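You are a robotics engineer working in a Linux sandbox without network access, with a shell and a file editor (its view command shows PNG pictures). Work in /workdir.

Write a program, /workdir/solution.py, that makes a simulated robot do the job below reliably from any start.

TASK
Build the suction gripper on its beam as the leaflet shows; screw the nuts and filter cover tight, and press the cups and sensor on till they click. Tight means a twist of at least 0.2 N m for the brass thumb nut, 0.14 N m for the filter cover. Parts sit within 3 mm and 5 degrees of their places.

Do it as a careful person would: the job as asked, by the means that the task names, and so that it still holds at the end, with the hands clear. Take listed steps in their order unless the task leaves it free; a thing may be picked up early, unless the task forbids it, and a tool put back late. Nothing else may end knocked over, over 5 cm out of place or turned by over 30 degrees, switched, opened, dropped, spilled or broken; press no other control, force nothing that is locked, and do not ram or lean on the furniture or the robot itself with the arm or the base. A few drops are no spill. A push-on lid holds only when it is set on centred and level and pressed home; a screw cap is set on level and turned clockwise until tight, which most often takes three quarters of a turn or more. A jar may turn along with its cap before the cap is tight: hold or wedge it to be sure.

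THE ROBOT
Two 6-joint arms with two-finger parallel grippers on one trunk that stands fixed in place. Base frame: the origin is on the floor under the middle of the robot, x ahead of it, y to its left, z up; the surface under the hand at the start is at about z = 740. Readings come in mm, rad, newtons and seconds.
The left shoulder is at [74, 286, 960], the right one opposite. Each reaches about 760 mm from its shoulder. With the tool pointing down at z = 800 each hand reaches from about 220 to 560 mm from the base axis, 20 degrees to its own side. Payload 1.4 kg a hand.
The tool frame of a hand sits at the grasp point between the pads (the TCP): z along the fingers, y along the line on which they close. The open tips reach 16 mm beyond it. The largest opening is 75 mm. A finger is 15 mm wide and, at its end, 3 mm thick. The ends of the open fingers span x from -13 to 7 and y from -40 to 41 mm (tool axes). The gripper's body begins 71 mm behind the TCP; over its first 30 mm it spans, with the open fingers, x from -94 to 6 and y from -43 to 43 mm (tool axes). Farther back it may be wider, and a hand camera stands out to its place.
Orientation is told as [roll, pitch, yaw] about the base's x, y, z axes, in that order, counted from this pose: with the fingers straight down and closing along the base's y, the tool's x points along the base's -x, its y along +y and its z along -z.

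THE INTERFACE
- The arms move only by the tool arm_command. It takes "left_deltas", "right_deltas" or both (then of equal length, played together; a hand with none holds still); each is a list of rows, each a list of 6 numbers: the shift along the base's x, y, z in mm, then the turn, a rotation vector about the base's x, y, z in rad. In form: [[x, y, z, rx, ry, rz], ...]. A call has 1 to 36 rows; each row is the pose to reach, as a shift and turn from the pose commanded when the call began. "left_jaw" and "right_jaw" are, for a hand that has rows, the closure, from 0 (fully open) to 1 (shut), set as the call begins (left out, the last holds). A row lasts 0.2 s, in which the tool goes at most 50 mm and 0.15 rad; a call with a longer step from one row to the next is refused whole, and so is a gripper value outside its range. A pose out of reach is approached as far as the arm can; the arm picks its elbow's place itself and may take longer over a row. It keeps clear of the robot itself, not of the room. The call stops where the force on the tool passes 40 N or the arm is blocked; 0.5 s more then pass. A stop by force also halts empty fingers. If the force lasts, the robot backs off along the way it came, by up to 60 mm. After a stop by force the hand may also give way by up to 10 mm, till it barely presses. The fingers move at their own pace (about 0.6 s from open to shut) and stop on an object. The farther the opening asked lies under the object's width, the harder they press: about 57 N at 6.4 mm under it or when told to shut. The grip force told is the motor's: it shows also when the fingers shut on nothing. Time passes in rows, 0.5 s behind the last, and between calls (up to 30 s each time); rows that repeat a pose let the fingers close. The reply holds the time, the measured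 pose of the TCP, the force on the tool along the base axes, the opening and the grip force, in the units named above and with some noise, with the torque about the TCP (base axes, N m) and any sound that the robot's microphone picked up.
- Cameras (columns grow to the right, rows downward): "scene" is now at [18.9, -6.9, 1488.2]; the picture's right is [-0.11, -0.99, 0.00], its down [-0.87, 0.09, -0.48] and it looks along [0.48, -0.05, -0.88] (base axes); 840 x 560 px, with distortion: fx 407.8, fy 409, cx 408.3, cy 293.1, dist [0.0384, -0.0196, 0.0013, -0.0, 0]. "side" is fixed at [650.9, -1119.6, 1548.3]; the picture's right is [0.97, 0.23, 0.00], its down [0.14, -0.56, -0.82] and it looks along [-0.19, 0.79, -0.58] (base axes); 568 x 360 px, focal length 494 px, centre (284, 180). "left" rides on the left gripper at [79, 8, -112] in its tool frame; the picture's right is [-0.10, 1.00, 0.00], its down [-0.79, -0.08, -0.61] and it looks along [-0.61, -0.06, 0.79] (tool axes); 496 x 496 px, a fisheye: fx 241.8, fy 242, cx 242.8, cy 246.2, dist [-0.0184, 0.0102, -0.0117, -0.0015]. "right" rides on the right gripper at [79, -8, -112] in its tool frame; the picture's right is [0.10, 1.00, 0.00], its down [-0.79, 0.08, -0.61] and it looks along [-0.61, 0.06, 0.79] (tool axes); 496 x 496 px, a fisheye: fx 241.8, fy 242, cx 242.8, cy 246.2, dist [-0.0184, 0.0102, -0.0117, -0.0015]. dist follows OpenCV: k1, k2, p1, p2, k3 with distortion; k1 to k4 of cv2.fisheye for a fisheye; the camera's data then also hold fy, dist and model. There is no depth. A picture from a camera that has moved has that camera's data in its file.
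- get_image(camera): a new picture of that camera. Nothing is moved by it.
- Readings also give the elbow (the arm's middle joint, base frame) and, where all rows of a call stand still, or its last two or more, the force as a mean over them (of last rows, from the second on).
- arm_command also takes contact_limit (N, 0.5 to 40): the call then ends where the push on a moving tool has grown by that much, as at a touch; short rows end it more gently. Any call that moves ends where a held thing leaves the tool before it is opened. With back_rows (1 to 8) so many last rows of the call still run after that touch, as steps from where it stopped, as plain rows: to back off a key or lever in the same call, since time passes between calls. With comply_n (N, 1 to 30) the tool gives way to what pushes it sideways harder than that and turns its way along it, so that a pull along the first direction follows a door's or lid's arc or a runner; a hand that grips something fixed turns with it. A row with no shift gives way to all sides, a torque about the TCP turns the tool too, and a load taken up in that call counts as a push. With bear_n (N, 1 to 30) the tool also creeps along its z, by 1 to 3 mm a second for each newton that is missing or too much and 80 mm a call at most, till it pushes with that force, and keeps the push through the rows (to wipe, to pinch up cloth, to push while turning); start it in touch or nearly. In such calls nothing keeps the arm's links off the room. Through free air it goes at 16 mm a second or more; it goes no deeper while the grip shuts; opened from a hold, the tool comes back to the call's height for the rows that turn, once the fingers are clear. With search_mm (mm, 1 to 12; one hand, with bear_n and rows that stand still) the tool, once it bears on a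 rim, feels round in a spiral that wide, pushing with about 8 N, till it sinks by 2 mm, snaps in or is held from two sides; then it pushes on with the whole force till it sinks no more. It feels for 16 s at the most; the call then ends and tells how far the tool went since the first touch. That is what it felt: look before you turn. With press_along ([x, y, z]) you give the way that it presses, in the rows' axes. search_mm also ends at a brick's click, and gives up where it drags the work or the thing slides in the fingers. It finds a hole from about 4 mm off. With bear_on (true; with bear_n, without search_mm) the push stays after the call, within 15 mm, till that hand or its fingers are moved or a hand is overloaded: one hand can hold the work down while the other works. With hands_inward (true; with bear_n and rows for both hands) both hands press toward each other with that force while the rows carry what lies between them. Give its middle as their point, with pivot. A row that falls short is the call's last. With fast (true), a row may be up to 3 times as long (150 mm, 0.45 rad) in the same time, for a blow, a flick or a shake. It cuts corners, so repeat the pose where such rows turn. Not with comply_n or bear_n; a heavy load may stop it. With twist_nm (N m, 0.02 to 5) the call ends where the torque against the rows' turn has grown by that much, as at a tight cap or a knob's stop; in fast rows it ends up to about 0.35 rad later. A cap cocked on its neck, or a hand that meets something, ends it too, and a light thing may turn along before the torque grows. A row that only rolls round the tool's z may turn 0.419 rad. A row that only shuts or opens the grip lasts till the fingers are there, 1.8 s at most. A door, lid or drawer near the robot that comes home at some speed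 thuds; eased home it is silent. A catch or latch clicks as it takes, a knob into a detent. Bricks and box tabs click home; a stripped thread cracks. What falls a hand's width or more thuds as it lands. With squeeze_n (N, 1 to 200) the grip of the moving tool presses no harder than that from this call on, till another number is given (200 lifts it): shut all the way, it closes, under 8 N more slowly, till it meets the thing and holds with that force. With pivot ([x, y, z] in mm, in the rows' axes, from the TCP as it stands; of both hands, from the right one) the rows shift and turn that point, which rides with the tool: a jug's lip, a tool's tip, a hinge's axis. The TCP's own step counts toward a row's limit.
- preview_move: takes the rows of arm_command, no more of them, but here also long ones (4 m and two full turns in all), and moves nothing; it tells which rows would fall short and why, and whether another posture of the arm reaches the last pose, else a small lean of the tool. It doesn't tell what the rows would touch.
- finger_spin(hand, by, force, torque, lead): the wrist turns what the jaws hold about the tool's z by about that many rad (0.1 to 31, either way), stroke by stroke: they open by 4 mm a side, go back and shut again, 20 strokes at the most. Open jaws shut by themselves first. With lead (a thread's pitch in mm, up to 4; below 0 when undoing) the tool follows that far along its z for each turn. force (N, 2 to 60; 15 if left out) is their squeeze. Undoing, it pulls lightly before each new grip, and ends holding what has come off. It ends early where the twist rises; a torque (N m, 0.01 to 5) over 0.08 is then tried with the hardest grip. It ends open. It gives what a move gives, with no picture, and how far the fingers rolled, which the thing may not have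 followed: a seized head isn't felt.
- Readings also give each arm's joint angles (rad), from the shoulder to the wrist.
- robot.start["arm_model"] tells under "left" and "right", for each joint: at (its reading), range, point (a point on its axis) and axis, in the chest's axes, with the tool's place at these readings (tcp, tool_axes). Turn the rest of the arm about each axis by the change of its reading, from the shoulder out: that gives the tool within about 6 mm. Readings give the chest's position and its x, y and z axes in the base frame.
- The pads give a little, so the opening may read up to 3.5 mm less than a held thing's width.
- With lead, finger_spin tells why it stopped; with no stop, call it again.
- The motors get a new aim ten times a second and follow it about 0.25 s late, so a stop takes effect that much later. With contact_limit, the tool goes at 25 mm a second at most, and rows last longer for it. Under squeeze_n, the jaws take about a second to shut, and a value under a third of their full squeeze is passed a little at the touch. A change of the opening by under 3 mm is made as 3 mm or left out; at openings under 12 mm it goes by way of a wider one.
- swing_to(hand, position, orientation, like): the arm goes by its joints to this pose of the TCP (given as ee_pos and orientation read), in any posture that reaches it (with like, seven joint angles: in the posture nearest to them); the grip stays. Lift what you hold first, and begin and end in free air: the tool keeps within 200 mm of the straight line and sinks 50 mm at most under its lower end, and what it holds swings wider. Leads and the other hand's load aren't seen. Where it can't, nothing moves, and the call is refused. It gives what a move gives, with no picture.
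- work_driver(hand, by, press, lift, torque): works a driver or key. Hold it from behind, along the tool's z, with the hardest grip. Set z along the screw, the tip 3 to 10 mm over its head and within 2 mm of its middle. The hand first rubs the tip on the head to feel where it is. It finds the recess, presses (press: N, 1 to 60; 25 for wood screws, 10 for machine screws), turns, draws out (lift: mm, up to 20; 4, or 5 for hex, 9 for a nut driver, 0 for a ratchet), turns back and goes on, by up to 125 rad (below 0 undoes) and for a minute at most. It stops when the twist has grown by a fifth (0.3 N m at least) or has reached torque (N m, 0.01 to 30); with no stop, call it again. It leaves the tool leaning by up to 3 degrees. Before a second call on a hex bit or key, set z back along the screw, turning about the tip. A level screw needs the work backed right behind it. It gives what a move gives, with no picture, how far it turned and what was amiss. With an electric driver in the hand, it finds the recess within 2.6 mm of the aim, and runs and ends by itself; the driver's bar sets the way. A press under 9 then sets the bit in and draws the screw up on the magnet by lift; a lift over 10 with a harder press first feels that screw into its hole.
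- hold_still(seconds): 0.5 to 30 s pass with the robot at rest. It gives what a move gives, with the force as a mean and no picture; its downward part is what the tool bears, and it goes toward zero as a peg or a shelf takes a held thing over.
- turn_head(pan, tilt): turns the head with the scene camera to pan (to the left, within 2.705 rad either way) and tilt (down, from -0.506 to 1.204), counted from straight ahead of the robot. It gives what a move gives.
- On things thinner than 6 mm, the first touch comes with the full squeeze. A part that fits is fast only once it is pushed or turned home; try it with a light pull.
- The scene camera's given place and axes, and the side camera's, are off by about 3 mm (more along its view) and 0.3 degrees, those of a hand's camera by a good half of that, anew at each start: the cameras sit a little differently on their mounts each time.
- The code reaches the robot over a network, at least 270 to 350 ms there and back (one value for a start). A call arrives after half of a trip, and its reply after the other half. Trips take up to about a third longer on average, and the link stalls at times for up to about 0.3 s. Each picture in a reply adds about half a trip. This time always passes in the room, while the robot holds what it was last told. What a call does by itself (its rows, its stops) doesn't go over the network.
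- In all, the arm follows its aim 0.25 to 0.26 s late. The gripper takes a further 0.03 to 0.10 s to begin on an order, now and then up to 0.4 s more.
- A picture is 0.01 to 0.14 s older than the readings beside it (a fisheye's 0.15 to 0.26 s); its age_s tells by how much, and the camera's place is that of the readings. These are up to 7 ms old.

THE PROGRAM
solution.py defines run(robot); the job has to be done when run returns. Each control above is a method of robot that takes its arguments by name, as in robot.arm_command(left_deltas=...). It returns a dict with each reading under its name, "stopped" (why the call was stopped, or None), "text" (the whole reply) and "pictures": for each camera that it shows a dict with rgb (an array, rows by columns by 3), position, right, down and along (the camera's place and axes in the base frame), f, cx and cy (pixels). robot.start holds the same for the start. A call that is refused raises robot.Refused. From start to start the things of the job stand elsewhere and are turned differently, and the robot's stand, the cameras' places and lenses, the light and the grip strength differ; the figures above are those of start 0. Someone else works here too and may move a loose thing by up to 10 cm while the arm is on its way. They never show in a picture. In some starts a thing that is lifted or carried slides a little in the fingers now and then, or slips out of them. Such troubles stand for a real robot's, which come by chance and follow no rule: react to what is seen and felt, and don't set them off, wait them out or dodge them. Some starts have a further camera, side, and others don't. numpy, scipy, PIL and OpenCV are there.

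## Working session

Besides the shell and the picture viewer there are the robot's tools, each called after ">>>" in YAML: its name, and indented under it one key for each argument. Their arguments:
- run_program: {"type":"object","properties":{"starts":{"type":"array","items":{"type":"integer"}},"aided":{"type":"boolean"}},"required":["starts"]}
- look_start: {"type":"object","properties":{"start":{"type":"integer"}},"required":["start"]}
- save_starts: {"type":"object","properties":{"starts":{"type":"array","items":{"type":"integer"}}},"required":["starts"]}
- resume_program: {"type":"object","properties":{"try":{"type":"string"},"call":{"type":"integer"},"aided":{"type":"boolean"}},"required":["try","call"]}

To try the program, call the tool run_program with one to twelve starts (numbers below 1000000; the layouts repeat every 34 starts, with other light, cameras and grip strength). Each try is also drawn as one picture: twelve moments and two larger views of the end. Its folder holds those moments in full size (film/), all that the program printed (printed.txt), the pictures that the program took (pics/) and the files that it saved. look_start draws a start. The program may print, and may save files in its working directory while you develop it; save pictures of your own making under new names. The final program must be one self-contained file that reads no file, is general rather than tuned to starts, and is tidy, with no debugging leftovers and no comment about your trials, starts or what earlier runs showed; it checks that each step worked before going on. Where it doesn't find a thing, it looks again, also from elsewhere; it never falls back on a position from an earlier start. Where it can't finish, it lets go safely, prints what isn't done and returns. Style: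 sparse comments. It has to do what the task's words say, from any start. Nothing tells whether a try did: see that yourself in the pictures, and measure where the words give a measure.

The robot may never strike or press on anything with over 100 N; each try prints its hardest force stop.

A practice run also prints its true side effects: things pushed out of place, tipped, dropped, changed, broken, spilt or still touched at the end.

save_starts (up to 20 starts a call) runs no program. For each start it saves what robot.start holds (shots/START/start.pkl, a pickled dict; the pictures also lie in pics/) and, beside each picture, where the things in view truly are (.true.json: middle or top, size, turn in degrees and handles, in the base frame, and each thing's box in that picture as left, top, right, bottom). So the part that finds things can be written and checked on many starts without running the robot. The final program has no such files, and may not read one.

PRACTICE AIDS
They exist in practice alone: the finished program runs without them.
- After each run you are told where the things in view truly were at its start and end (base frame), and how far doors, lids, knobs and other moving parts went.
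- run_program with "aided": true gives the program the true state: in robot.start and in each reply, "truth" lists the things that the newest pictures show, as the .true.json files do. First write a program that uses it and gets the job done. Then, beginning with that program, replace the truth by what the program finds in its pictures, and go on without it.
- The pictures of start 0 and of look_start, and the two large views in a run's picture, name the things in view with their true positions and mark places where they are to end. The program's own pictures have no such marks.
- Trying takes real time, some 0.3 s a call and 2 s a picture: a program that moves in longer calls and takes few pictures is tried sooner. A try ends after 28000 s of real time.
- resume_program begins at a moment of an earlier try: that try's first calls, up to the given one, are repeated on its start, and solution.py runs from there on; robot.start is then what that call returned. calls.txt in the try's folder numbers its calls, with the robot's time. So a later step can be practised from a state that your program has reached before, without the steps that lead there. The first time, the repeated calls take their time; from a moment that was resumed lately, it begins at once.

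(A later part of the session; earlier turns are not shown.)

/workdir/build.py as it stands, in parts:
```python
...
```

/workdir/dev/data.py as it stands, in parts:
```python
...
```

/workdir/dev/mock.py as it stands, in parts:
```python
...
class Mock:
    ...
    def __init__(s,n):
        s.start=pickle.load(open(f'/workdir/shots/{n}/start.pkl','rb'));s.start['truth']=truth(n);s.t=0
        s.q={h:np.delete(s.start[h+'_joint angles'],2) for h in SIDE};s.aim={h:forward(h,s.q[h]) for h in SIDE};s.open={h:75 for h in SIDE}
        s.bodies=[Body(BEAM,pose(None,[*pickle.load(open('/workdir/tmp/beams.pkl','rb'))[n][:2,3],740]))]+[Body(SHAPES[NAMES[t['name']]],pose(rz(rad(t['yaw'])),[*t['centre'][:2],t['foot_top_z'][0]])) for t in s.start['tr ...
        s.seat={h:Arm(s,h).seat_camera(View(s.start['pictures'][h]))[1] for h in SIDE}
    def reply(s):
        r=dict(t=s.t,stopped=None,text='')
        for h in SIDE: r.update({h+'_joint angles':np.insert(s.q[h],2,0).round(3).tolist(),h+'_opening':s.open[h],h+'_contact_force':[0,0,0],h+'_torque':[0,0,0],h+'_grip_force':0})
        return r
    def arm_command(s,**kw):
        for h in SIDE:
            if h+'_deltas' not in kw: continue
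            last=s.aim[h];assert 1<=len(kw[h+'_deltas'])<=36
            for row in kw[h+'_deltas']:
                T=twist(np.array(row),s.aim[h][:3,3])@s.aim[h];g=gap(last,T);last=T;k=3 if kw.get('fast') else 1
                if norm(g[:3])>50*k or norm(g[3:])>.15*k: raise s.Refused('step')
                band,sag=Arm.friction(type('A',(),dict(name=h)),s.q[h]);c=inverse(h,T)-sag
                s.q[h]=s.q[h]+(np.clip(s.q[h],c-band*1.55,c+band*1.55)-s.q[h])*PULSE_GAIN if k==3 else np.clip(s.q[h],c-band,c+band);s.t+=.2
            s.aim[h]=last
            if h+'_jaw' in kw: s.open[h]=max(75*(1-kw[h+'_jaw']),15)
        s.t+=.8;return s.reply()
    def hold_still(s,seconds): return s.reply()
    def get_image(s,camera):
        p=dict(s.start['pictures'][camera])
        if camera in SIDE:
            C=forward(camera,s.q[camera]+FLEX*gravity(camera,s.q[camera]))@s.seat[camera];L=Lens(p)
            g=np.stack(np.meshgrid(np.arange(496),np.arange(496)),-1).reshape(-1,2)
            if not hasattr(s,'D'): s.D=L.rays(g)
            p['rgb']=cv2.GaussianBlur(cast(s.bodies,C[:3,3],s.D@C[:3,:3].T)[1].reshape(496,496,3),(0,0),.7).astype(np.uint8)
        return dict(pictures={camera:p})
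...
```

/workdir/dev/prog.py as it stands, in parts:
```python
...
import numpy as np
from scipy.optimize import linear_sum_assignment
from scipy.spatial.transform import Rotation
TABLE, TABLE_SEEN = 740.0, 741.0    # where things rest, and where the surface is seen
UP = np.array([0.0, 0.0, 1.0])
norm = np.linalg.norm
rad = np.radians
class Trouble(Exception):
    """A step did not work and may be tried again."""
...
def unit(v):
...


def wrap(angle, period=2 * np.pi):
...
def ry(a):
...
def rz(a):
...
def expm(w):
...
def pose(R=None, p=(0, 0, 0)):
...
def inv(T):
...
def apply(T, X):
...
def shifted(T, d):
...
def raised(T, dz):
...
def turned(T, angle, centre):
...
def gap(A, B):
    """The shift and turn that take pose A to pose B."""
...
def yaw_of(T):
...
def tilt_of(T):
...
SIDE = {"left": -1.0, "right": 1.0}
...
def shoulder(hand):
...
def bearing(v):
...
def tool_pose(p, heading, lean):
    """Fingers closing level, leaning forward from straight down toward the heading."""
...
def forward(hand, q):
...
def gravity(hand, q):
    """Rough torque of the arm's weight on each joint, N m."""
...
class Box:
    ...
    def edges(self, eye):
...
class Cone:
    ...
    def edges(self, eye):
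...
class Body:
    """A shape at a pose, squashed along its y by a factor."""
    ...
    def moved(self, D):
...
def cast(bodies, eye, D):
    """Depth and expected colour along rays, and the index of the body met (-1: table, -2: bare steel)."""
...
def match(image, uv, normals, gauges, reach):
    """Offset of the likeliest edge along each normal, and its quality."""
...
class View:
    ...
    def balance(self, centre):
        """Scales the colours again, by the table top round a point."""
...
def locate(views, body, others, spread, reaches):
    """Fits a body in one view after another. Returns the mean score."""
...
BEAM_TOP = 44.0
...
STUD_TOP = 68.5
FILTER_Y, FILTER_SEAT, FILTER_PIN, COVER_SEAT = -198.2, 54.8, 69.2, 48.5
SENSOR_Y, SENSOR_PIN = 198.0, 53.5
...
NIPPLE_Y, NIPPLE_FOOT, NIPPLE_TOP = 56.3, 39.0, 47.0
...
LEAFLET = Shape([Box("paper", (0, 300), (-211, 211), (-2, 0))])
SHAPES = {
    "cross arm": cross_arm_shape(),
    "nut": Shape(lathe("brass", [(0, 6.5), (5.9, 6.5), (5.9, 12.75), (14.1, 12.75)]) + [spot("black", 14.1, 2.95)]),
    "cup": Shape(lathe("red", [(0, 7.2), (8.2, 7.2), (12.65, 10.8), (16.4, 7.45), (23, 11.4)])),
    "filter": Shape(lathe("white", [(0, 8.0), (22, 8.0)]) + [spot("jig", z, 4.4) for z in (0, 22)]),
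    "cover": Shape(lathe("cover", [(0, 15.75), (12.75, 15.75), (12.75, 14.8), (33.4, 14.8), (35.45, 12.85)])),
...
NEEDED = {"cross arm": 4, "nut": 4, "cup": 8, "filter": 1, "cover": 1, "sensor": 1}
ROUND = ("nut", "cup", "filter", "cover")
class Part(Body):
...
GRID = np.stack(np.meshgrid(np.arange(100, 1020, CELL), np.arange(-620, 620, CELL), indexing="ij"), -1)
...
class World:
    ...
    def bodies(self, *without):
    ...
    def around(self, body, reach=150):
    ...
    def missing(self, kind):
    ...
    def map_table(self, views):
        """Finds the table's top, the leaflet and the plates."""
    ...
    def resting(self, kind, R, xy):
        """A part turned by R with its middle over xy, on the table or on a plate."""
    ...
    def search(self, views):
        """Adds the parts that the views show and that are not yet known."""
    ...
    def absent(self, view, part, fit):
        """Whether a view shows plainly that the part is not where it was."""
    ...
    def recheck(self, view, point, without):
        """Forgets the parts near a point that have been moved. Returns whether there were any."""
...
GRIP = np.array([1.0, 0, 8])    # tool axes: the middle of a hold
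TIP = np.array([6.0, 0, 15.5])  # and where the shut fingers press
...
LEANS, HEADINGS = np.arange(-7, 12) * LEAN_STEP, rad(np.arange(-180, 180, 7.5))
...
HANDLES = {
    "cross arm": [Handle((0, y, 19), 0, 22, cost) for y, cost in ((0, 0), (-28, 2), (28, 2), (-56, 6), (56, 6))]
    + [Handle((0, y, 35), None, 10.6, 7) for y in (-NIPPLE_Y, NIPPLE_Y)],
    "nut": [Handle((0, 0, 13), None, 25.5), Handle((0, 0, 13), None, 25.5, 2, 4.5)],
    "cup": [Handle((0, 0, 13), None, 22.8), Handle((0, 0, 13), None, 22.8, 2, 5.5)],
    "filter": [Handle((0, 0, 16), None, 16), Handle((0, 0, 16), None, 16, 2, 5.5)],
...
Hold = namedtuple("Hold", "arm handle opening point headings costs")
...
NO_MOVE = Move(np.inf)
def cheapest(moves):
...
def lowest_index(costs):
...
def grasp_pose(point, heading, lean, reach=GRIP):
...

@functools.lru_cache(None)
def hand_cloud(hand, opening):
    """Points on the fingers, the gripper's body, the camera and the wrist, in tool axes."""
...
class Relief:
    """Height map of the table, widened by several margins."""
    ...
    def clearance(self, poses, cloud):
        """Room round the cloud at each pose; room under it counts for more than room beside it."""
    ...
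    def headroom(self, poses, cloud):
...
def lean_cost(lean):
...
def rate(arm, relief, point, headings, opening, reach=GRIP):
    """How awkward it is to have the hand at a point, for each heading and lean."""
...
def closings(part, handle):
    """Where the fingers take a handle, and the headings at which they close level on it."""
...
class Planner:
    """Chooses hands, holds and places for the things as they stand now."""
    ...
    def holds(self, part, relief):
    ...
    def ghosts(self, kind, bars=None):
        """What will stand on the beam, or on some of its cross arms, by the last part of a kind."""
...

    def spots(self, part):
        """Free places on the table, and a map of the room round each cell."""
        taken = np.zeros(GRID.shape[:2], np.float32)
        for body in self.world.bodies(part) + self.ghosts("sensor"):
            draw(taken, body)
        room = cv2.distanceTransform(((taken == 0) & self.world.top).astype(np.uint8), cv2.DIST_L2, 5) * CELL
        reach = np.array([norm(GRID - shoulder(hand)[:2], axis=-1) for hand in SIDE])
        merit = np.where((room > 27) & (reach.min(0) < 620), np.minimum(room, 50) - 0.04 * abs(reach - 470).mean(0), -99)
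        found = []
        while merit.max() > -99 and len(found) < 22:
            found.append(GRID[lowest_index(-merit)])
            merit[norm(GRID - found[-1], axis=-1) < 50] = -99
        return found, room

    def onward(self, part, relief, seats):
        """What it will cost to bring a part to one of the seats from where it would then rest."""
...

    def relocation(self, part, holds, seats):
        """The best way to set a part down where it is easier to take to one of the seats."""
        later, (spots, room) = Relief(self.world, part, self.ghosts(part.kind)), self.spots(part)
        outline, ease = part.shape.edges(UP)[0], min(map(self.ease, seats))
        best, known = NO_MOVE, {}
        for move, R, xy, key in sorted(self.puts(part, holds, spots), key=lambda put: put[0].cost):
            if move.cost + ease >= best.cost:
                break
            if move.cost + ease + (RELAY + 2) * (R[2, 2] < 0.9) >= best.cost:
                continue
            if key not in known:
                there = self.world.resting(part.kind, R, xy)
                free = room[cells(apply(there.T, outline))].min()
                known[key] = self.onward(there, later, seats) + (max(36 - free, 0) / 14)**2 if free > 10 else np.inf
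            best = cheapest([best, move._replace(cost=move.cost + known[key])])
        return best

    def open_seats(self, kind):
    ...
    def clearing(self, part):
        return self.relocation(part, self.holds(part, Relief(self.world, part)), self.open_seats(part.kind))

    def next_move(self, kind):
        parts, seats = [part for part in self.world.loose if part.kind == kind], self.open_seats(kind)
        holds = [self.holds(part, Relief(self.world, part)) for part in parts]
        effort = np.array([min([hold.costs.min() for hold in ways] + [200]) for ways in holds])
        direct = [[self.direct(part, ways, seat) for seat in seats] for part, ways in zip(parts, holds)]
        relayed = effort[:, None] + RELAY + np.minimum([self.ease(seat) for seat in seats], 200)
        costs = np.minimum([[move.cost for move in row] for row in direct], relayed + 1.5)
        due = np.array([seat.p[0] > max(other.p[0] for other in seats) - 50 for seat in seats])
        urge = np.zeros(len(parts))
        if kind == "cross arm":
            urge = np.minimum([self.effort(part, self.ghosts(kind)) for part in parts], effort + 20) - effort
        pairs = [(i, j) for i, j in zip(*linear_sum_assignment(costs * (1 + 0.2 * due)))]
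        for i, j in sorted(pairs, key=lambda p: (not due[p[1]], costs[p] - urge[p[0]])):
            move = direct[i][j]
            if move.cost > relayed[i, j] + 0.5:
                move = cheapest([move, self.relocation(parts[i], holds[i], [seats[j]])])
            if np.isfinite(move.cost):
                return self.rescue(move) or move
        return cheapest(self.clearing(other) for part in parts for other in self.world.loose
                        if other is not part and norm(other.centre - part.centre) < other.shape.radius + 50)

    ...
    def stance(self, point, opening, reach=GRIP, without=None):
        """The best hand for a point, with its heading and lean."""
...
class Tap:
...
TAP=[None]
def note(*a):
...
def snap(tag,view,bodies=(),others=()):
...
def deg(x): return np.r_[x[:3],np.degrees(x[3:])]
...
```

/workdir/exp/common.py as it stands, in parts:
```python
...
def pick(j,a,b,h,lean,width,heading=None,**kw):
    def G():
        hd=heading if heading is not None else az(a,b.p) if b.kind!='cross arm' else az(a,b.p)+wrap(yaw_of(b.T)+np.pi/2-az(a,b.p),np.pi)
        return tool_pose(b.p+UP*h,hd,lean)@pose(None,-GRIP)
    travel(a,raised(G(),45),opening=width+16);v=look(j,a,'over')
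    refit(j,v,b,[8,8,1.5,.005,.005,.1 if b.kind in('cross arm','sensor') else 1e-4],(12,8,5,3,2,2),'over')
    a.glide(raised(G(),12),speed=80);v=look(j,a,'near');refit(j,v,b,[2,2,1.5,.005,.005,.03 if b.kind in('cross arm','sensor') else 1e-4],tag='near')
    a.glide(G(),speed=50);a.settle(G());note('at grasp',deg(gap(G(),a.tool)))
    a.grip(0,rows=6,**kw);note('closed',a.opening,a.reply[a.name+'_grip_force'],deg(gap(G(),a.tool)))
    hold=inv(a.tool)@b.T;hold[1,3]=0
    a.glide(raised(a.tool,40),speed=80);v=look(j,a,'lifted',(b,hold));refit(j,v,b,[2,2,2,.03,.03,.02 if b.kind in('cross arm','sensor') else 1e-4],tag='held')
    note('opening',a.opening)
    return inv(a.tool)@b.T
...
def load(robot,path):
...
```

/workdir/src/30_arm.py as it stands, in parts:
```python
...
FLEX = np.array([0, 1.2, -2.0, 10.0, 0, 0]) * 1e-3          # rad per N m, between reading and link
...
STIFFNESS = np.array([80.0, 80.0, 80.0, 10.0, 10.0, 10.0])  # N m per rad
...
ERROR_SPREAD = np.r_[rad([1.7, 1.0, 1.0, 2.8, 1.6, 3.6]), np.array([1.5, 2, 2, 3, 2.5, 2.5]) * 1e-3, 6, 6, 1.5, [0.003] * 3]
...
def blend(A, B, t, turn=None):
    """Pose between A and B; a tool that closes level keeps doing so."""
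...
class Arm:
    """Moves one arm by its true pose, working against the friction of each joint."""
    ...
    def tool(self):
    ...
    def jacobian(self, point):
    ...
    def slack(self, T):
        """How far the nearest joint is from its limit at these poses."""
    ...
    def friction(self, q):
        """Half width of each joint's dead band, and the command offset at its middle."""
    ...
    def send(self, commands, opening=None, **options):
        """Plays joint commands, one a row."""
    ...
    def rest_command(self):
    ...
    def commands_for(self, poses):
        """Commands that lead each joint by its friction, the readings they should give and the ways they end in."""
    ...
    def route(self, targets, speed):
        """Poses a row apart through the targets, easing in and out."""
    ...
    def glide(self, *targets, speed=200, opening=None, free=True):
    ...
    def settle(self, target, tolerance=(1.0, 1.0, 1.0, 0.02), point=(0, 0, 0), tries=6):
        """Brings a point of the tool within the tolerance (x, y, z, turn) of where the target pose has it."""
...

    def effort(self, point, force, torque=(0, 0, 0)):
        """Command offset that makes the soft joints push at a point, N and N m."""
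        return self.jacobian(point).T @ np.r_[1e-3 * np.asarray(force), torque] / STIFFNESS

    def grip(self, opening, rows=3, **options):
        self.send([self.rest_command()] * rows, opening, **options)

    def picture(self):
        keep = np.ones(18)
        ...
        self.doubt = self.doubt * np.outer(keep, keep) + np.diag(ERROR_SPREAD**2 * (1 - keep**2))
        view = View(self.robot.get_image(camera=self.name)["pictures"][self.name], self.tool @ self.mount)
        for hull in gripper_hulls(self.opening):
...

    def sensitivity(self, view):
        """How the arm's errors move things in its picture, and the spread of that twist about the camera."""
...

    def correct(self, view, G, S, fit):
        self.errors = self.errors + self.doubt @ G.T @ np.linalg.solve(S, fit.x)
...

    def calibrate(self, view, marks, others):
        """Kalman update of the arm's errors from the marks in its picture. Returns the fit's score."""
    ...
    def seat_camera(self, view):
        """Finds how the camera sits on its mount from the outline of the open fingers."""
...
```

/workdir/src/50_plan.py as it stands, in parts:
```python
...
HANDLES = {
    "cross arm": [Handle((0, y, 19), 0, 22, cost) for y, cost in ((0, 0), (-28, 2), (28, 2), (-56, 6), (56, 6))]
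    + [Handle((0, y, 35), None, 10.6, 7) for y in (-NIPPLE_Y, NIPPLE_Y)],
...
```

```bash
cd /workdir; sed -i 's/\[Handle((0, y, 19), 0, 22, cost) for y, cost in/[Handle((0, y, 22), 0, 22, cost) for y, cost in/' src/50_plan.py; python3 build.py; python3 tmp/p1.py "[2,4,11,16]" | awk '$1>2.5 || /=====|STUCK|moves|sweep/'
```

```text
===== 2 [596.84 -27.99 740.  ] 440.0
  4.2 cup       at [ 662. -114.] tilt 0 right h((0, 0, 13), None, 0) o39 pick(15,35) -> [ 415.  -297.5] (0,35)  0.9s
 10.2 cup       at [658. -39.] tilt 0 right h((0, 0, 13), None, 5.5) o39 pick(7,40) -> [457.5  92.5] (45,40)  0.9s
  2.8 cross arm at [394.  54.] tilt 0 left h((0, 0, 22), 0, 0) o38 pick(-82,40) -> SEAT [597.  18.] (-0,40)  0.4s
  4.4 cross arm at [483. 332.] tilt 0 left h((0, 0, 22), 0, 0) o38 pick(108,25) -> SEAT [597. 110.] (-0,25)  0.3s
  0.7 nut       at [528.  46.] tilt 0 left h((0, 0, 13), None, 0) o42 pick(-68,25) -> SEAT [597. 110.] (-22,25) sweep left [ 35.  30. -75.] 0.2s
  0.8 nut       at [520. 100.] tilt 0 right h((0, 0, 13), None, 0) o42 pick(38,30) -> SEAT [597. -74.] (22,30) sweep right [ 35.  68. -22.] 0.1s
  5.5 nut       at [757. 213.] tilt 0 left h((0, 0, 13), None, 0) o42 pick(-7,55) -> SEAT [597.  18.] (-30,55) sweep left [ 40.  15. -68.] 0.1s
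 10.7 nut       at [644. 369.] tilt 97 left h((0, 0, 13), None, 0) o42 pick(19,55) -> [382.5 177.5] (30,-25)  2.7s
  0.2 nut       at [384. 178.] tilt 0 right h((0, 0, 13), None, 0) o42 pick(52,25) -> SEAT [ 596. -166.] (15,25) sweep right [ 30.  68. -38.] 0.1s
  4.0 cup       at [ 521. -207.] tilt 0 right h((0, 0, 13), None, 0) o39 pick(22,50) -> SEAT [653.  18.] (30,50) press left [-22.  45.] 0.2s
  0.5 cover     at [ 519. -124.] tilt 0 right h((0, 0, 24), None, 0) o46 pick(22,25) -> SEAT [ 596. -226.] (7,25) sweep right [ 25.  67. -53.] 0.1s
 10.5 sensor    at [511. -39.] tilt 90 left h((0, 0, 20), 1, 0) o43 pick(22,55) -> [380.  252.5] (-15,-20)  1.8s
moves 23 time 10
===== 4 [546.12 -18.23 740.  ] 450.0
  3.5 cup       at [ 650. -166.] tilt 0 right h((0, 0, 13), None, 0) o39 pick(15,30) -> [ 467.5 -392.5] (-15,30)  0.9s
  0.1 nut       at [408. -21.] tilt 0 right h((0, 0, 13), None, 0) o42 pick(38,20) -> SEAT [ 546. -156.] (15,20) sweep right [ 20.  75. -45.] 0.2s
  0.1 nut       at [431. 259.] tilt 0 left h((0, 0, 13), None, 0) o42 pick(-7,20) -> SEAT [546. 120.] (-22,20) sweep left [ 20.  37. -82.] 0.2s
  0.2 nut       at [443. 328.] tilt 0 left h((0, 0, 13), None, 0) o42 pick(7,25) -> SEAT [546.  28.] (-30,25) sweep left [ 30.  22. -82.] 0.1s
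  3.0 nut       at [548. 410.] tilt 0 left h((0, 0, 13), None, 0) o42 pick(90,40) -> SEAT [546. -64.] (-38,40) sweep right [ 25.  82. -30.] 0.1s
  9.9 filter    at [ 538. -275.] tilt 89 right h((0, 0, 16), None, 0) o32 pick(82,45) -> [ 402.5 -287.5] (-60,-30)  3.2s
  2.7 cover     at [ 710. -227.] tilt 0 right h((0, 0, 24), None, 0) o46 pick(7,40) -> SEAT [ 546. -216.] (7,40) sweep right [ 20.  67. -53.] 0.1s
 10.9 sensor    at [ 323. -322.] tilt 90 right h((0, 0, 20), 1, 0) o50 pick(23,20) -> [387.5  37.5] (45,20)  1.4s
  8.9 sensor    at [391.  41.] tilt 90 right h((0, 0, 20), 1, 0) o50 pick(45,55) -> [365.   -7.5] (120,-25)  3.0s
moves 23 time 13
===== 11 [494.26  25.14 740.  ] 495.0
  3.1 filter    at [ 581. -118.] tilt 0 right h((0, 0, 16), None, 0) o32 pick(22,20) -> [385.  30.] (45,20)  0.8s
  3.1 cup       at [576. 125.] tilt 0 left h((0, 0, 13), None, 0) o39 pick(-22,20) -> [342.5 140. ] (-30,20)  1.1s
  3.1 nut       at [439.  57.] tilt 0 left h((0, 0, 13), None, 0) o42 pick(-30,20) -> [372.5 292.5] (0,20)  0.9s
  5.0 cup       at [560.  19.] tilt 0 left h((0, 0, 13), None, 0) o39 pick(-75,25) -> [435. 300.] (0,25)  0.9s
  0.1 nut       at [372. 293.] tilt 0 left h((0, 0, 13), None, 0) o42 pick(0,20) -> SEAT [494. -21.] (-38,20) sweep right [ 20.  90. -30.] 0.3s
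  0.4 nut       at [296. 427.] tilt 0 left h((0, 0, 13), None, 0) o42 pick(7,15) -> SEAT [495.  71.] (-30,15) sweep left [ 20.  30. -90.] 0.2s
  0.6 nut       at [257. 355.] tilt 0 left h((0, 0, 13), None, 0) o42 pick(52,10) -> SEAT [495. 163.] (-15,10) sweep left [ 20.  45. -75.] 0.2s
  1.2 nut       at [563. 361.] tilt 0 left h((0, 0, 13), None, 0) o42 pick(-7,30) -> SEAT [ 493. -113.] (-45,30) sweep right [ 20.  82. -38.] 0.1s
 12.0 cover     at [ 490. -234.] tilt 90 right h((0, 0, 24), None, 0) o46 pick(91,20) -> [ 350. -245.] (0,20)  1.8s
  7.8 cover     at [ 344. -245.] tilt 90 right h((0, 0, 24), None, 0) o46 pick(0,-25) -> [310. 100.] (60,55)  1.6s
  0.1 cover     at [309.  99.] tilt 0 right h((0, 0, 24), None, 0) o46 pick(60,20) -> SEAT [ 493. -173.] (15,20) sweep right [ 20.  75. -45.] 0.1s
 11.9 sensor    at [ 567. -369.] tilt 90 right h((0, 0, 20), 1, 0) o50 pick(-84,20) -> [ 350. -245.] (0,20)  1.8s
  8.4 sensor    at [ 345. -245.] tilt 90 right h((0, 0, 20), 1, 0) o50 pick(0,-25) -> [420. 275.] (45,55)  2.0s
moves 27 time 17
===== 16 [641.15  34.37 740.  ] 500.0
  2.8 cross arm at [449. 124.] tilt 0 right h((0, 0, 22), 0, 0) o38 pick(99,40) -> SEAT [ 641. -104.] (0,40)  0.4s
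  3.6 cross arm at [526. 330.] tilt 0 left h((0, 0, 22), 0, 0) o38 pick(87,40) -> SEAT [641.  80.] (0,40)  0.3s
  4.1 nut       at [589. -33.] tilt 0 right h((0, 0, 13), None, 0) o42 pick(22,30) -> [425.   77.5] (45,30)  0.6s
  5.5 cross arm at [504. 129.] tilt 0 right h((0, -28, 22), 0, 0) o38 pick(89,45) -> SEAT [641. -12.] (0,45)  0.3s
  0.7 nut       at [578. 221.] tilt 0 left h((0, 0, 13), None, 0) o42 pick(-7,30) -> SEAT [641. 172.] (-15,30) sweep left [ 40.  37. -60.] 0.2s
  1.2 nut       at [425.  78.] tilt 0 right h((0, 0, 13), None, 0) o42 pick(45,35) -> SEAT [ 641. -104.] (15,35) sweep right [ 45.  60. -22.] 0.1s
  3.0 nut       at [711. 374.] tilt 0 left h((0, 0, 13), None, 0) o42 pick(7,45) -> SEAT [641. -12.] (-30,45) sweep right [50. 60. -7.] 0.1s
  6.6 nut       at [571. 332.] tilt 45 left h((0, 0, 13), None, 0) o42 pick(-2,35) -> [425. 200.] (-15,-5)  1.1s
  1.9 nut       at [425. 200.] tilt 0 left h((0, 0, 13), None, 0) o42 pick(-15,40) -> SEAT [641.  80.] (-22,40) sweep left [ 45.  22. -60.] 0.1s
  2.9 cup       at [399.  19.] tilt 0 left h((0, 0, 13), None, 0) o39 pick(-38,45) -> SEAT [697. 172.] (-15,45) press left [-15.  45.] 0.3s
  4.0 cup       at [ 443. -362.] tilt 0 right h((0, 0, 13), None, 0) o39 pick(-7,50) -> SEAT [ 698. -104.] (15,50) press right [15. 50.] 0.3s
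  4.1 cup       at [534.  -2.] tilt 0 left h((0, 0, 13), None, 0) o39 pick(-30,50) -> SEAT [697.  80.] (-22,50) press left [-22.  50.] 0.2s
 16.8 cup       at [ 497. -248.] tilt 0 right h((0, 0, 13), None, 0) o39 pick(7,20) -> [ 465. -195.] (15,20)  0.7s
 16.8 cup       at [ 465. -195.] tilt 0 right h((0, 0, 13), None, 0) o39 pick(15,20) -> [ 465. -195.] (15,20)  0.7s
 16.8 cup       at [ 465. -195.] tilt 0 right h((0, 0, 13), None, 0) o39 pick(15,20) -> [ 465. -195.] (15,20)  0.7s
 16.8 cup       at [ 465. -195.] tilt 0 right h((0, 0, 13), None, 0) o39 pick(15,20) -> [ 465. -195.] (15,20)  0.7s
 16.8 cup       at [ 465. -195.] tilt 0 right h((0, 0, 13), None, 0) o39 pick(15,20) -> [ 465. -195.] (15,20)  0.7s
 16.8 cup       at [ 465. -195.] tilt 0 right h((0, 0, 13), None, 0) o39 pick(15,20) -> [ 465. -195.] (15,20)  0.7s
 16.8 cup       at [ 465. -195.] tilt 0 right h((0, 0, 13), None, 0) o39 pick(15,20) -> [ 465. -195.] (15,20)  0.7s
 16.8 cup       at [ 465. -195.] tilt 0 right h((0, 0, 13), None, 0) o39 pick(15,20) -> [ 465. -195.] (15,20)  0.7s
 16.8 cup       at [ 465. -195.] tilt 0 right h((0, 0, 13), None, 0) o39 pick(15,20) -> [ 465. -195.] (15,20)  0.7s
 16.8 cup       at [ 465. -195.] tilt 0 right h((0, 0, 13), None, 0) o39 pick(15,20) -> [ 465. -195.] (15,20)  0.7s
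 16.8 cup       at [ 465. -195.] tilt 0 right h((0, 0, 13), None, 0) o39 pick(15,20) -> [ 465. -195.] (15,20)  0.6s
 16.8 cup       at [ 465. -195.] tilt 0 right h((0, 0, 13), None, 0) o39 pick(15,20) -> [ 465. -195.] (15,20)  0.6s
 16.8 cup       at [ 465. -195.] tilt 0 right h((0, 0, 13), None, 0) o39 pick(15,20) -> [ 465. -195.] (15,20)  0.7s
 16.8 cup       at [ 465. -195.] tilt 0 right h((0, 0, 13), None, 0) o39 pick(15,20) -> [ 465. -195.] (15,20)  0.7s
 16.8 cup       at [ 465. -195.] tilt 0 right h((0, 0, 13), None, 0) o39 pick(15,20) -> [ 465. -195.] (15,20)  0.7s
 16.8 cup       at [ 465. -195.] tilt 0 right h((0, 0, 13), None, 0) o39 pick(15,20) -> [ 465. -195.] (15,20)  0.7s
 16.8 cup       at [ 465. -195.] tilt 0 right h((0, 0, 13), None, 0) o39 pick(15,20) -> [ 465. -195.] (15,20)  0.7s
 16.8 cup       at [ 465. -195.] tilt 0 right h((0, 0, 13), None, 0) o39 pick(15,20) -> [ 465. -195.] (15,20)  0.7s
 16.8 cup       at [ 465. -195.] tilt 0 right h((0, 0, 13), None, 0) o39 pick(15,20) -> [ 465. -195.] (15,20)  0.6s
 16.8 cup       at [ 465. -195.] tilt 0 right h((0, 0, 13), None, 0) o39 pick(15,20) -> [ 465. -195.] (15,20)  0.6s
 16.8 cup       at [ 465. -195.] tilt 0 right h((0, 0, 13), None, 0) o39 pick(15,20) -> [ 465. -195.] (15,20)  0.7s
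 16.8 cup       at [ 465. -195.] tilt 0 right h((0, 0, 13), None, 0) o39 pick(15,20) -> [ 465. -195.] (15,20)  0.7s
 16.8 cup       at [ 465. -195.] tilt 0 right h((0, 0, 13), None, 0) o39 pick(15,20) -> [ 465. -195.] (15,20)  0.6s
 16.8 cup       at [ 465. -195.] tilt 0 right h((0, 0, 13), None, 0) o39 pick(15,20) -> [ 465. -195.] (15,20)  0.6s
 16.8 cup       at [ 465. -195.] tilt 0 right h((0, 0, 13), None, 0) o39 pick(15,20) -> [ 465. -195.] (15,20)  0.6s
 16.8 cup       at [ 465. -195.] tilt 0 right h((0, 0, 13), None, 0) o39 pick(15,20) -> [ 465. -195.] (15,20)  0.6s
 16.8 cup       at [ 465. -195.] tilt 0 right h((0, 0, 13), None, 0) o39 pick(15,20) -> [ 465. -195.] (15,20)  0.6s
 16.8 cup       at [ 465. -195.] tilt 0 right h((0, 0, 13), None, 0) o39 pick(15,20) -> [ 465. -195.] (15,20)  0.6s
 16.8 cup       at [ 465. -195.] tilt 0 right h((0, 0, 13), None, 0) o39 pick(15,20) -> [ 465. -195.] (15,20)  0.6s
 16.8 cup       at [ 465. -195.] tilt 0 right h((0, 0, 13), None, 0) o39 pick(15,20) -> [ 465. -195.] (15,20)  0.6s
 16.8 cup       at [ 465. -195.] tilt 0 right h((0, 0, 13), None, 0) o39 pick(15,20) -> [ 465. -195.] (15,20)  0.6s
 16.8 cup       at [ 465. -195.] tilt 0 right h((0, 0, 13), None, 0) o39 pick(15,20) -> [ 465. -195.] (15,20)  0.7s
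 16.8 cup       at [ 465. -195.] tilt 0 right h((0, 0, 13), None, 0) o39 pick(15,20) -> [ 465. -195.] (15,20)  0.6s
 16.8 cup       at [ 465. -195.] tilt 0 right h((0, 0, 13), None, 0) o39 pick(15,20) -> [ 465. -195.] (15,20)  0.7s
 16.8 cup       at [ 465. -195.] tilt 0 right h((0, 0, 13), None, 0) o39 pick(15,20) -> [ 465. -195.] (15,20)  0.7s
 16.8 cup       at [ 465. -195.] tilt 0 right h((0, 0, 13), None, 0) o39 pick(15,20) -> [ 465. -195.] (15,20)  0.7s
 16.8 cup       at [ 465. -195.] tilt 0 right h((0, 0, 13), None, 0) o39 pick(15,20) -> [ 465. -195.] (15,20)  0.7s
 16.8 cup       at [ 465. -195.] tilt 0 right h((0, 0, 13), None, 0) o39 pick(15,20) -> [ 465. -195.] (15,20)  0.7s
 16.8 cup       at [ 465. -195.] tilt 0 right h((0, 0, 13), None, 0) o39 pick(15,20) -> [ 465. -195.] (15,20)  0.6s
 16.8 cup       at [ 465. -195.] tilt 0 right h((0, 0, 13), None, 0) o39 pick(15,20) -> [ 465. -195.] (15,20)  0.6s
 16.8 cup       at [ 465. -195.] tilt 0 right h((0, 0, 13), None, 0) o39 pick(15,20) -> [ 465. -195.] (15,20)  0.6s
 16.8 cup       at [ 465. -195.] tilt 0 right h((0, 0, 13), None, 0) o39 pick(15,20) -> [ 465. -195.] (15,20)  0.7s
 16.8 cup       at [ 465. -195.] tilt 0 right h((0, 0, 13), None, 0) o39 pick(15,20) -> [ 465. -195.] (15,20)  0.6s
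 16.8 cup       at [ 465. -195.] tilt 0 right h((0, 0, 13), None, 0) o39 pick(15,20) -> [ 465. -195.] (15,20)  0.6s
 16.8 cup       at [ 465. -195.] tilt 0 right h((0, 0, 13), None, 0) o39 pick(15,20) -> [ 465. -195.] (15,20)  0.6s
 16.8 cup       at [ 465. -195.] tilt 0 right h((0, 0, 13), None, 0) o39 pick(15,20) -> [ 465. -195.] (15,20)  0.6s
 16.8 cup       at [ 465. -195.] tilt 0 right h((0, 0, 13), None, 0) o39 pick(15,20) -> [ 465. -195.] (15,20)  0.6s
STUCK cup [array([ 465., -195.,  752.]), array([ 779., -171.,  751.]), array([391., 279., 752.]), array([ 779., -120.,  751.]), array([ 409., -227.,  752.])]
```

```bash
cd /workdir; python3 - <<'E'
p='src/50_plan.py';s=open(p).read()
s=s.replace('''        best, known = NO_MOVE, {}
        for move, R''','''        best, known, staying = NO_MOVE, {}, self.onward(part, later, seats)
        for move, R''')
s=s.replace('''            best = cheapest([best, move._replace(cost=move.cost + known[key])])
''','''            if known[key] < staying - 1 or in_the_way:
                best = cheapest([best, move._replace(cost=move.cost + known[key])])
''')
s=s.replace('def relocation(self, part, holds, seats):','def relocation(self, part, holds, seats, in_the_way=False):')
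s=s.replace('''    def spots(self, part):
        """Free places on the table, and a map of the room round each cell."""
        taken = np.zeros(GRID.shape[:2], np.float32)
        for body in self.world.bodies(part) + self.ghosts("sensor"):''','''    def spots(self, without):
        """Free places on the table, and a map of the room round each cell."""
        taken = np.zeros(GRID.shape[:2], np.float32)
        for body in self.world.bodies(without) + self.ghosts("sensor"):''')
s=s.replace('self.spots(part)','self.spots(None if in_the_way else part)')
s=s.replace('self.holds(part, Relief(self.world, part)), self.open_seats(part.kind))','self.holds(part, Relief(self.world, part)), self.open_seats(part.kind), True)')
s=s.replace('''    def next_move(self, kind):''','''    def unloading(self, arm, part, handle):
        """The best way to set down a part that is in the hand."""
        heading, lean = heading_and_lean(arm.tool)
        costs = np.where(abs(LEANS - lean) == abs(LEANS - lean).min(), 0, np.inf)[None]
        hold = Hold(arm, handle, handle.width + 14, apply(arm.tool, GRIP), np.array([heading]), costs)
        return self.relocation(part, [hold], self.open_seats(part.kind), True)

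    def next_move(self, kind):''')
s=s.replace('''@functools.lru_cache(None)
def hand_cloud''','''def heading_and_lean(T):
    along = T[:3, 2] @ rz(yaw_of(T))
    return yaw_of(T), np.arctan2(along[0], -along[2])


@functools.lru_cache(None)
def hand_cloud''')
open(p,'w').write(s)

p='src/30_arm.py';s=open(p).read()
s=s.replace('''    def picture(self):''','''    def bearing_down(self, commands, point, force):
        """The commands with a downward push at a point added."""
        wrench = np.r_[0, 0, -1e-3 * force, 0, 0, 0]
        return [q + jacobian(self.name, q + self.offset, point - self.base).T @ wrench / STIFFNESS for q in commands]

    def dip_commands(self, point, depth):
        """Commands that lower a point by the shoulder alone, which keeps it from straying sideways."""
        band, sag = self.friction(self.q)
        lead, drop = band[1] + self.lead_trim[0, 1], depth / -self.jacobian(point)[2, 1]
        return [self.q + sag + np.eye(6)[1] * (lead + drop * k / 3) for k in (1, 2, 3, 3)]

    def twirl(self, target, point, depth, force, angles):
        """Sets a point down and turns to and fro about it under a light push, so that a hole finds its pin."""
        path = np.concatenate([np.linspace(a, b, int(abs(b - a) / 0.1) + 2)[1:] for a, b in zip((0, *angles), angles)])
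        commands = self.bearing_down(self.commands_for([turned(target, a, point) for a in path])[0], point, force)
        self.send(self.dip_commands(point, depth) + commands + commands[-1:], fast=True)

    def push(self, target, point, force):
        commands = self.commands_for(self.route([target], 30))[0]
        commands = [self.bearing_down([q], point, force * (k + 1) / len(commands))[0] for k, q in enumerate(commands)]
        self.send(commands + commands[-1:] * 2)

    def stroke(self, start, centre, angle, opening, wait, force=0.0, **options):
        """Sets the fingers, waits so many rows for them and turns about the vertical through the centre."""
        n = int(abs(angle) / 0.13) + 2
        t = np.arange(1, n + 1) / n
        t = t - 0.2 * np.sin(2 * np.pi * t) / (2 * np.pi)
        commands, goal, _ = self.commands_for([turned(start, angle * u, centre) for u in t])
        commands = self.bearing_down(commands, centre, force)
        rows = [self.rest_command()] * wait + commands + commands[-1:] + [goal + self.friction(goal)[1]]
        return self.send(rows, opening, fast=True, **options)

    def twist_about(self, point):
        """The torque on the tool about the vertical through a point, N m."""
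        return self.reply[self.name + "_torque"][2] + 1e-3 * np.cross(self.tool[:3, 3] - point, self.force)[2]

    def picture(self):''')
s=s.replace('''    def correct(self, view, G, S, fit):''','''    def doubt_at(self, view, point):
        """Covariance of where a point appears in a view, from the arm's errors."""
        A = np.c_[np.eye(3), np.cross(np.eye(3), point - view.eye).T]
        return A @ self.sensitivity(view)[1] @ A.T

    def unsettle(self, share):
        self.doubt = self.doubt + np.diag(share * ERROR_SPREAD)**2

    def correct(self, view, G, S, fit):''')
s=s.replace('''    def effort(self, point, force, torque=(0, 0, 0)):
        """Command offset that makes the soft joints push at a point, N and N m."""
        return self.jacobian(point).T @ np.r_[1e-3 * np.asarray(force), torque] / STIFFNESS

''','')
open(p,'w').write(s)
E
cat > src/60_job.py <<'E'


# ---------------------------------------------------------------- the job

SQUEEZE = {"cross arm": 200, "nut": 30, "cup": 200, "filter": 15, "cover": 25, "sensor": 30}
CUP_HOLD = 20.5     # opening that holds a cup without closing its bore
# Height over the seat on top of the pin, the drop that tells it has entered, the push and the turns to feel with.
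Feel = namedtuple("Feel", "rise drop force angles")
FEEL = {
    "cross arm": Feel(STUD_TOP - BEAM_TOP, 3.5, 3, (0.2, -0.2, 0.1, 0)),
    "nut": Feel(12.5, 3.0, 3, (0.2, -0.15, 0.2, 0)),
    "cup": Feel(NIPPLE_TOP - NIPPLE_FOOT, 3.3, 2, (0.2, -0.2, 0)),
    "filter": Feel(FILTER_PIN - FILTER_SEAT, 2.5, 3, (0.15, -0.15, 0)),
    "cover": Feel(FILTER_SEAT - COVER_SEAT, -1.5, 3, (0.2, -0.2, 0)),
    "sensor": Feel(SENSOR_PIN - BEAM_TOP, 3.0, 3, (0.07, -0.07, 0.04, 0)),
}
HOPS = [(0, 0), (-2, 0), (2, 0), (0, 1.5), (0, -1.5), (-4, 0), (4, 0), (-2, 1.5), (2, -1.5), (2, 1.5), (-2, -1.5)]
LOOSE_HEIGHT = {"cross arm": 2, "nut": 9, "cup": 4.5, "filter": 2.5, "cover": 9, "sensor": 7}   # when just set on
TIGHT = {"nut": 0.2, "cover": 0.14}


class Job:
    def __init__(self, robot):
        self.robot, self.arms, self.world = robot, [Arm(robot, name) for name in SIDE], None
        self.unparked, self.active = list(self.arms), None
        self.held = self.hold = self.first_hold = self.handle = None
        self.bias, self.sought, self.last_seen = {}, 0, None

    # ---- moving

    def park(self, arm):
        target = tool_pose((270, -330 * SIDE[arm.name], 980), 0, 0.1)
        if self.world is None:
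            arm.glide(target)
        else:
            self.fly(arm, target)
        self.unparked.remove(arm)

    def travel(self, arm, target, opening=None):
        for other in [other for other in self.unparked if other is not arm]:
            self.park(other)
        self.unparked, self.active = [arm], arm
        self.fly(arm, target, opening)

    def fly(self, arm, target, opening=None):
        """Lifts the hand, swings it over whatever lies between and lowers it to the target."""
        start, centre, relief = arm.tool, shoulder(arm.name), Relief(self.world)
        cloud = hand_cloud(arm.name, round(max(arm.opening, opening or 0)))
        if self.held:
            cloud = np.vstack([cloud, apply(self.hold, self.held.shape.edges(UP)[0])])
        a, b = (bearing(T[:3, 3] - centre) for T in (start, target))
        A, B, step = turned(start, -a, centre), turned(target, -b, centre), gap(start, target)
        turn = yaw_of(B) - yaw_of(A)
        shares = np.linspace(0, 1, int(max(norm(step[:3]) / 25, norm(step[3:]) / 0.1, abs(turn) / 0.1)) + 2)
        path = np.array([self.reachable(arm, turned(blend(A, B, t, turn), a + t * (b - a), centre), cloud) for t in shares])
        need = maximum_filter1d(path[:, 2, 3] + 16 - relief.headroom(path, cloud), 5)
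        need = np.minimum(np.maximum.accumulate(need), np.maximum.accumulate(need[::-1])[::-1])
        path = [self.reachable(arm, raised(T, max(z - T[2, 3], 0)), cloud) for T, z in zip(path, need)]
        if path[0][2, 3] > start[2, 3] + 8:
            arm.glide(raised(start, min(25, path[0][2, 3] - start[2, 3])), path[0], speed=110, free=False)
        if path[-1][2, 3] > target[2, 3] + 8:
            arm.glide(*path[1:], opening=opening)
            arm.glide(target, speed=110)
        else:
            arm.glide(*path[1:-1], target, opening=opening)

    def reachable(self, arm, T, cloud):
        """The pose, moved off the wall and toward or from the shoulder as far as it has to be."""
        T = shifted(T, [0, min(self.world.wall - 12 - apply(T, cloud)[:, 1].max(), 0), 0])
        way = unit((T[:3, 3] - shoulder(arm.name)) * [1, 1, 0])
        shifts = np.arange(0, 150, 3).repeat(2) * np.tile([-1, 1], 50)
        poses = shifted(np.tile(T, (len(shifts), 1, 1)), np.outer(shifts, way))
        return poses[np.minimum(arm.slack(poses), 0.12).argmax()]

    def rise(self, arm, height, opening=None):
        cloud = hand_cloud(arm.name, round(arm.opening))
        arm.glide(raised(arm.tool, height / 2), self.reachable(arm, raised(arm.tool, height), cloud),
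                  speed=60, opening=opening, free=False)

    # ---- looking

    def follow(self):
        if self.held:
            self.held.T = self.active.tool @ self.hold

    def look(self, arm):
        view = arm.picture()
        view.balance(self.world.beam.p)
        self.follow()
        C0 = view.C
        view.score = arm.calibrate(view, [self.world.beam], self.world.bodies(self.world.beam) + [self.held] * bool(self.held))
        note('look', arm.name, view.score, deg(gap(C0, view.C)))
        self.follow()
        return view

    def find_beam(self):
        score, beam = find_beam(View(self.robot.start["pictures"]["scene"]))
        for pan in (0.0, -0.3, 0.3):
            if score > 0.45:
                break
            for arm in list(self.unparked):
                self.park(arm)
            self.robot.turn_head(pan=pan, tilt=1.0)
            score, beam = find_beam(View(self.robot.get_image(camera="scene")["pictures"]["scene"]))
        note('beam', score, beam and beam.p)
        if score < 0.35:
            raise Trouble("the beam was not found")
        return beam

    def survey(self, shift=0.0):
        """Pictures of the whole table from both hands."""
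        views, beam = [], self.world.beam.p
        for arm in sorted(self.arms, key=lambda arm: arm not in self.unparked):
            side = -SIDE[arm.name]
            stations = [(-150, 170, 960, -0.2, 5), (-190, 310, 940, 0, -8), (-190, 80, 940, -0.3, -8), (-50, 170, 900, -0.9, 25),
                        (-40, 170, 900, 0.6, 25), (10, 310, 920, 0, 12), (0, 90, 910, -0.4, 15)]
            for n, (x, y, z, heading, lean) in enumerate(stations):
                poses = [tool_pose((beam[0] + x, beam[1] + side * y, z), side * (heading + shift), rad(more))
                         for more in range(lean, 50, 3)]
                self.travel(arm, next((T for T in poses if arm.slack(T) > 0.15), poses[-1]), 75)
                view = self.look(arm)
                snap(f's{n}', view, [self.world.beam])
                if view.score:
                    views.append(view)
                elif n < 7:
                    stations.append(stations[n])
        if len(views) < 4:
            raise Trouble("the hands' cameras do not find the beam")
        return views

    def begin(self):
        beam = self.find_beam()
        for arm in self.arms:
            score, seat = arm.seat_camera(View(self.robot.start["pictures"][arm.name]))
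            note('seat', arm.name, score)
            arm.seat = seat if score > 0.35 else arm.seat
        if self.arms[0] in self.unparked:
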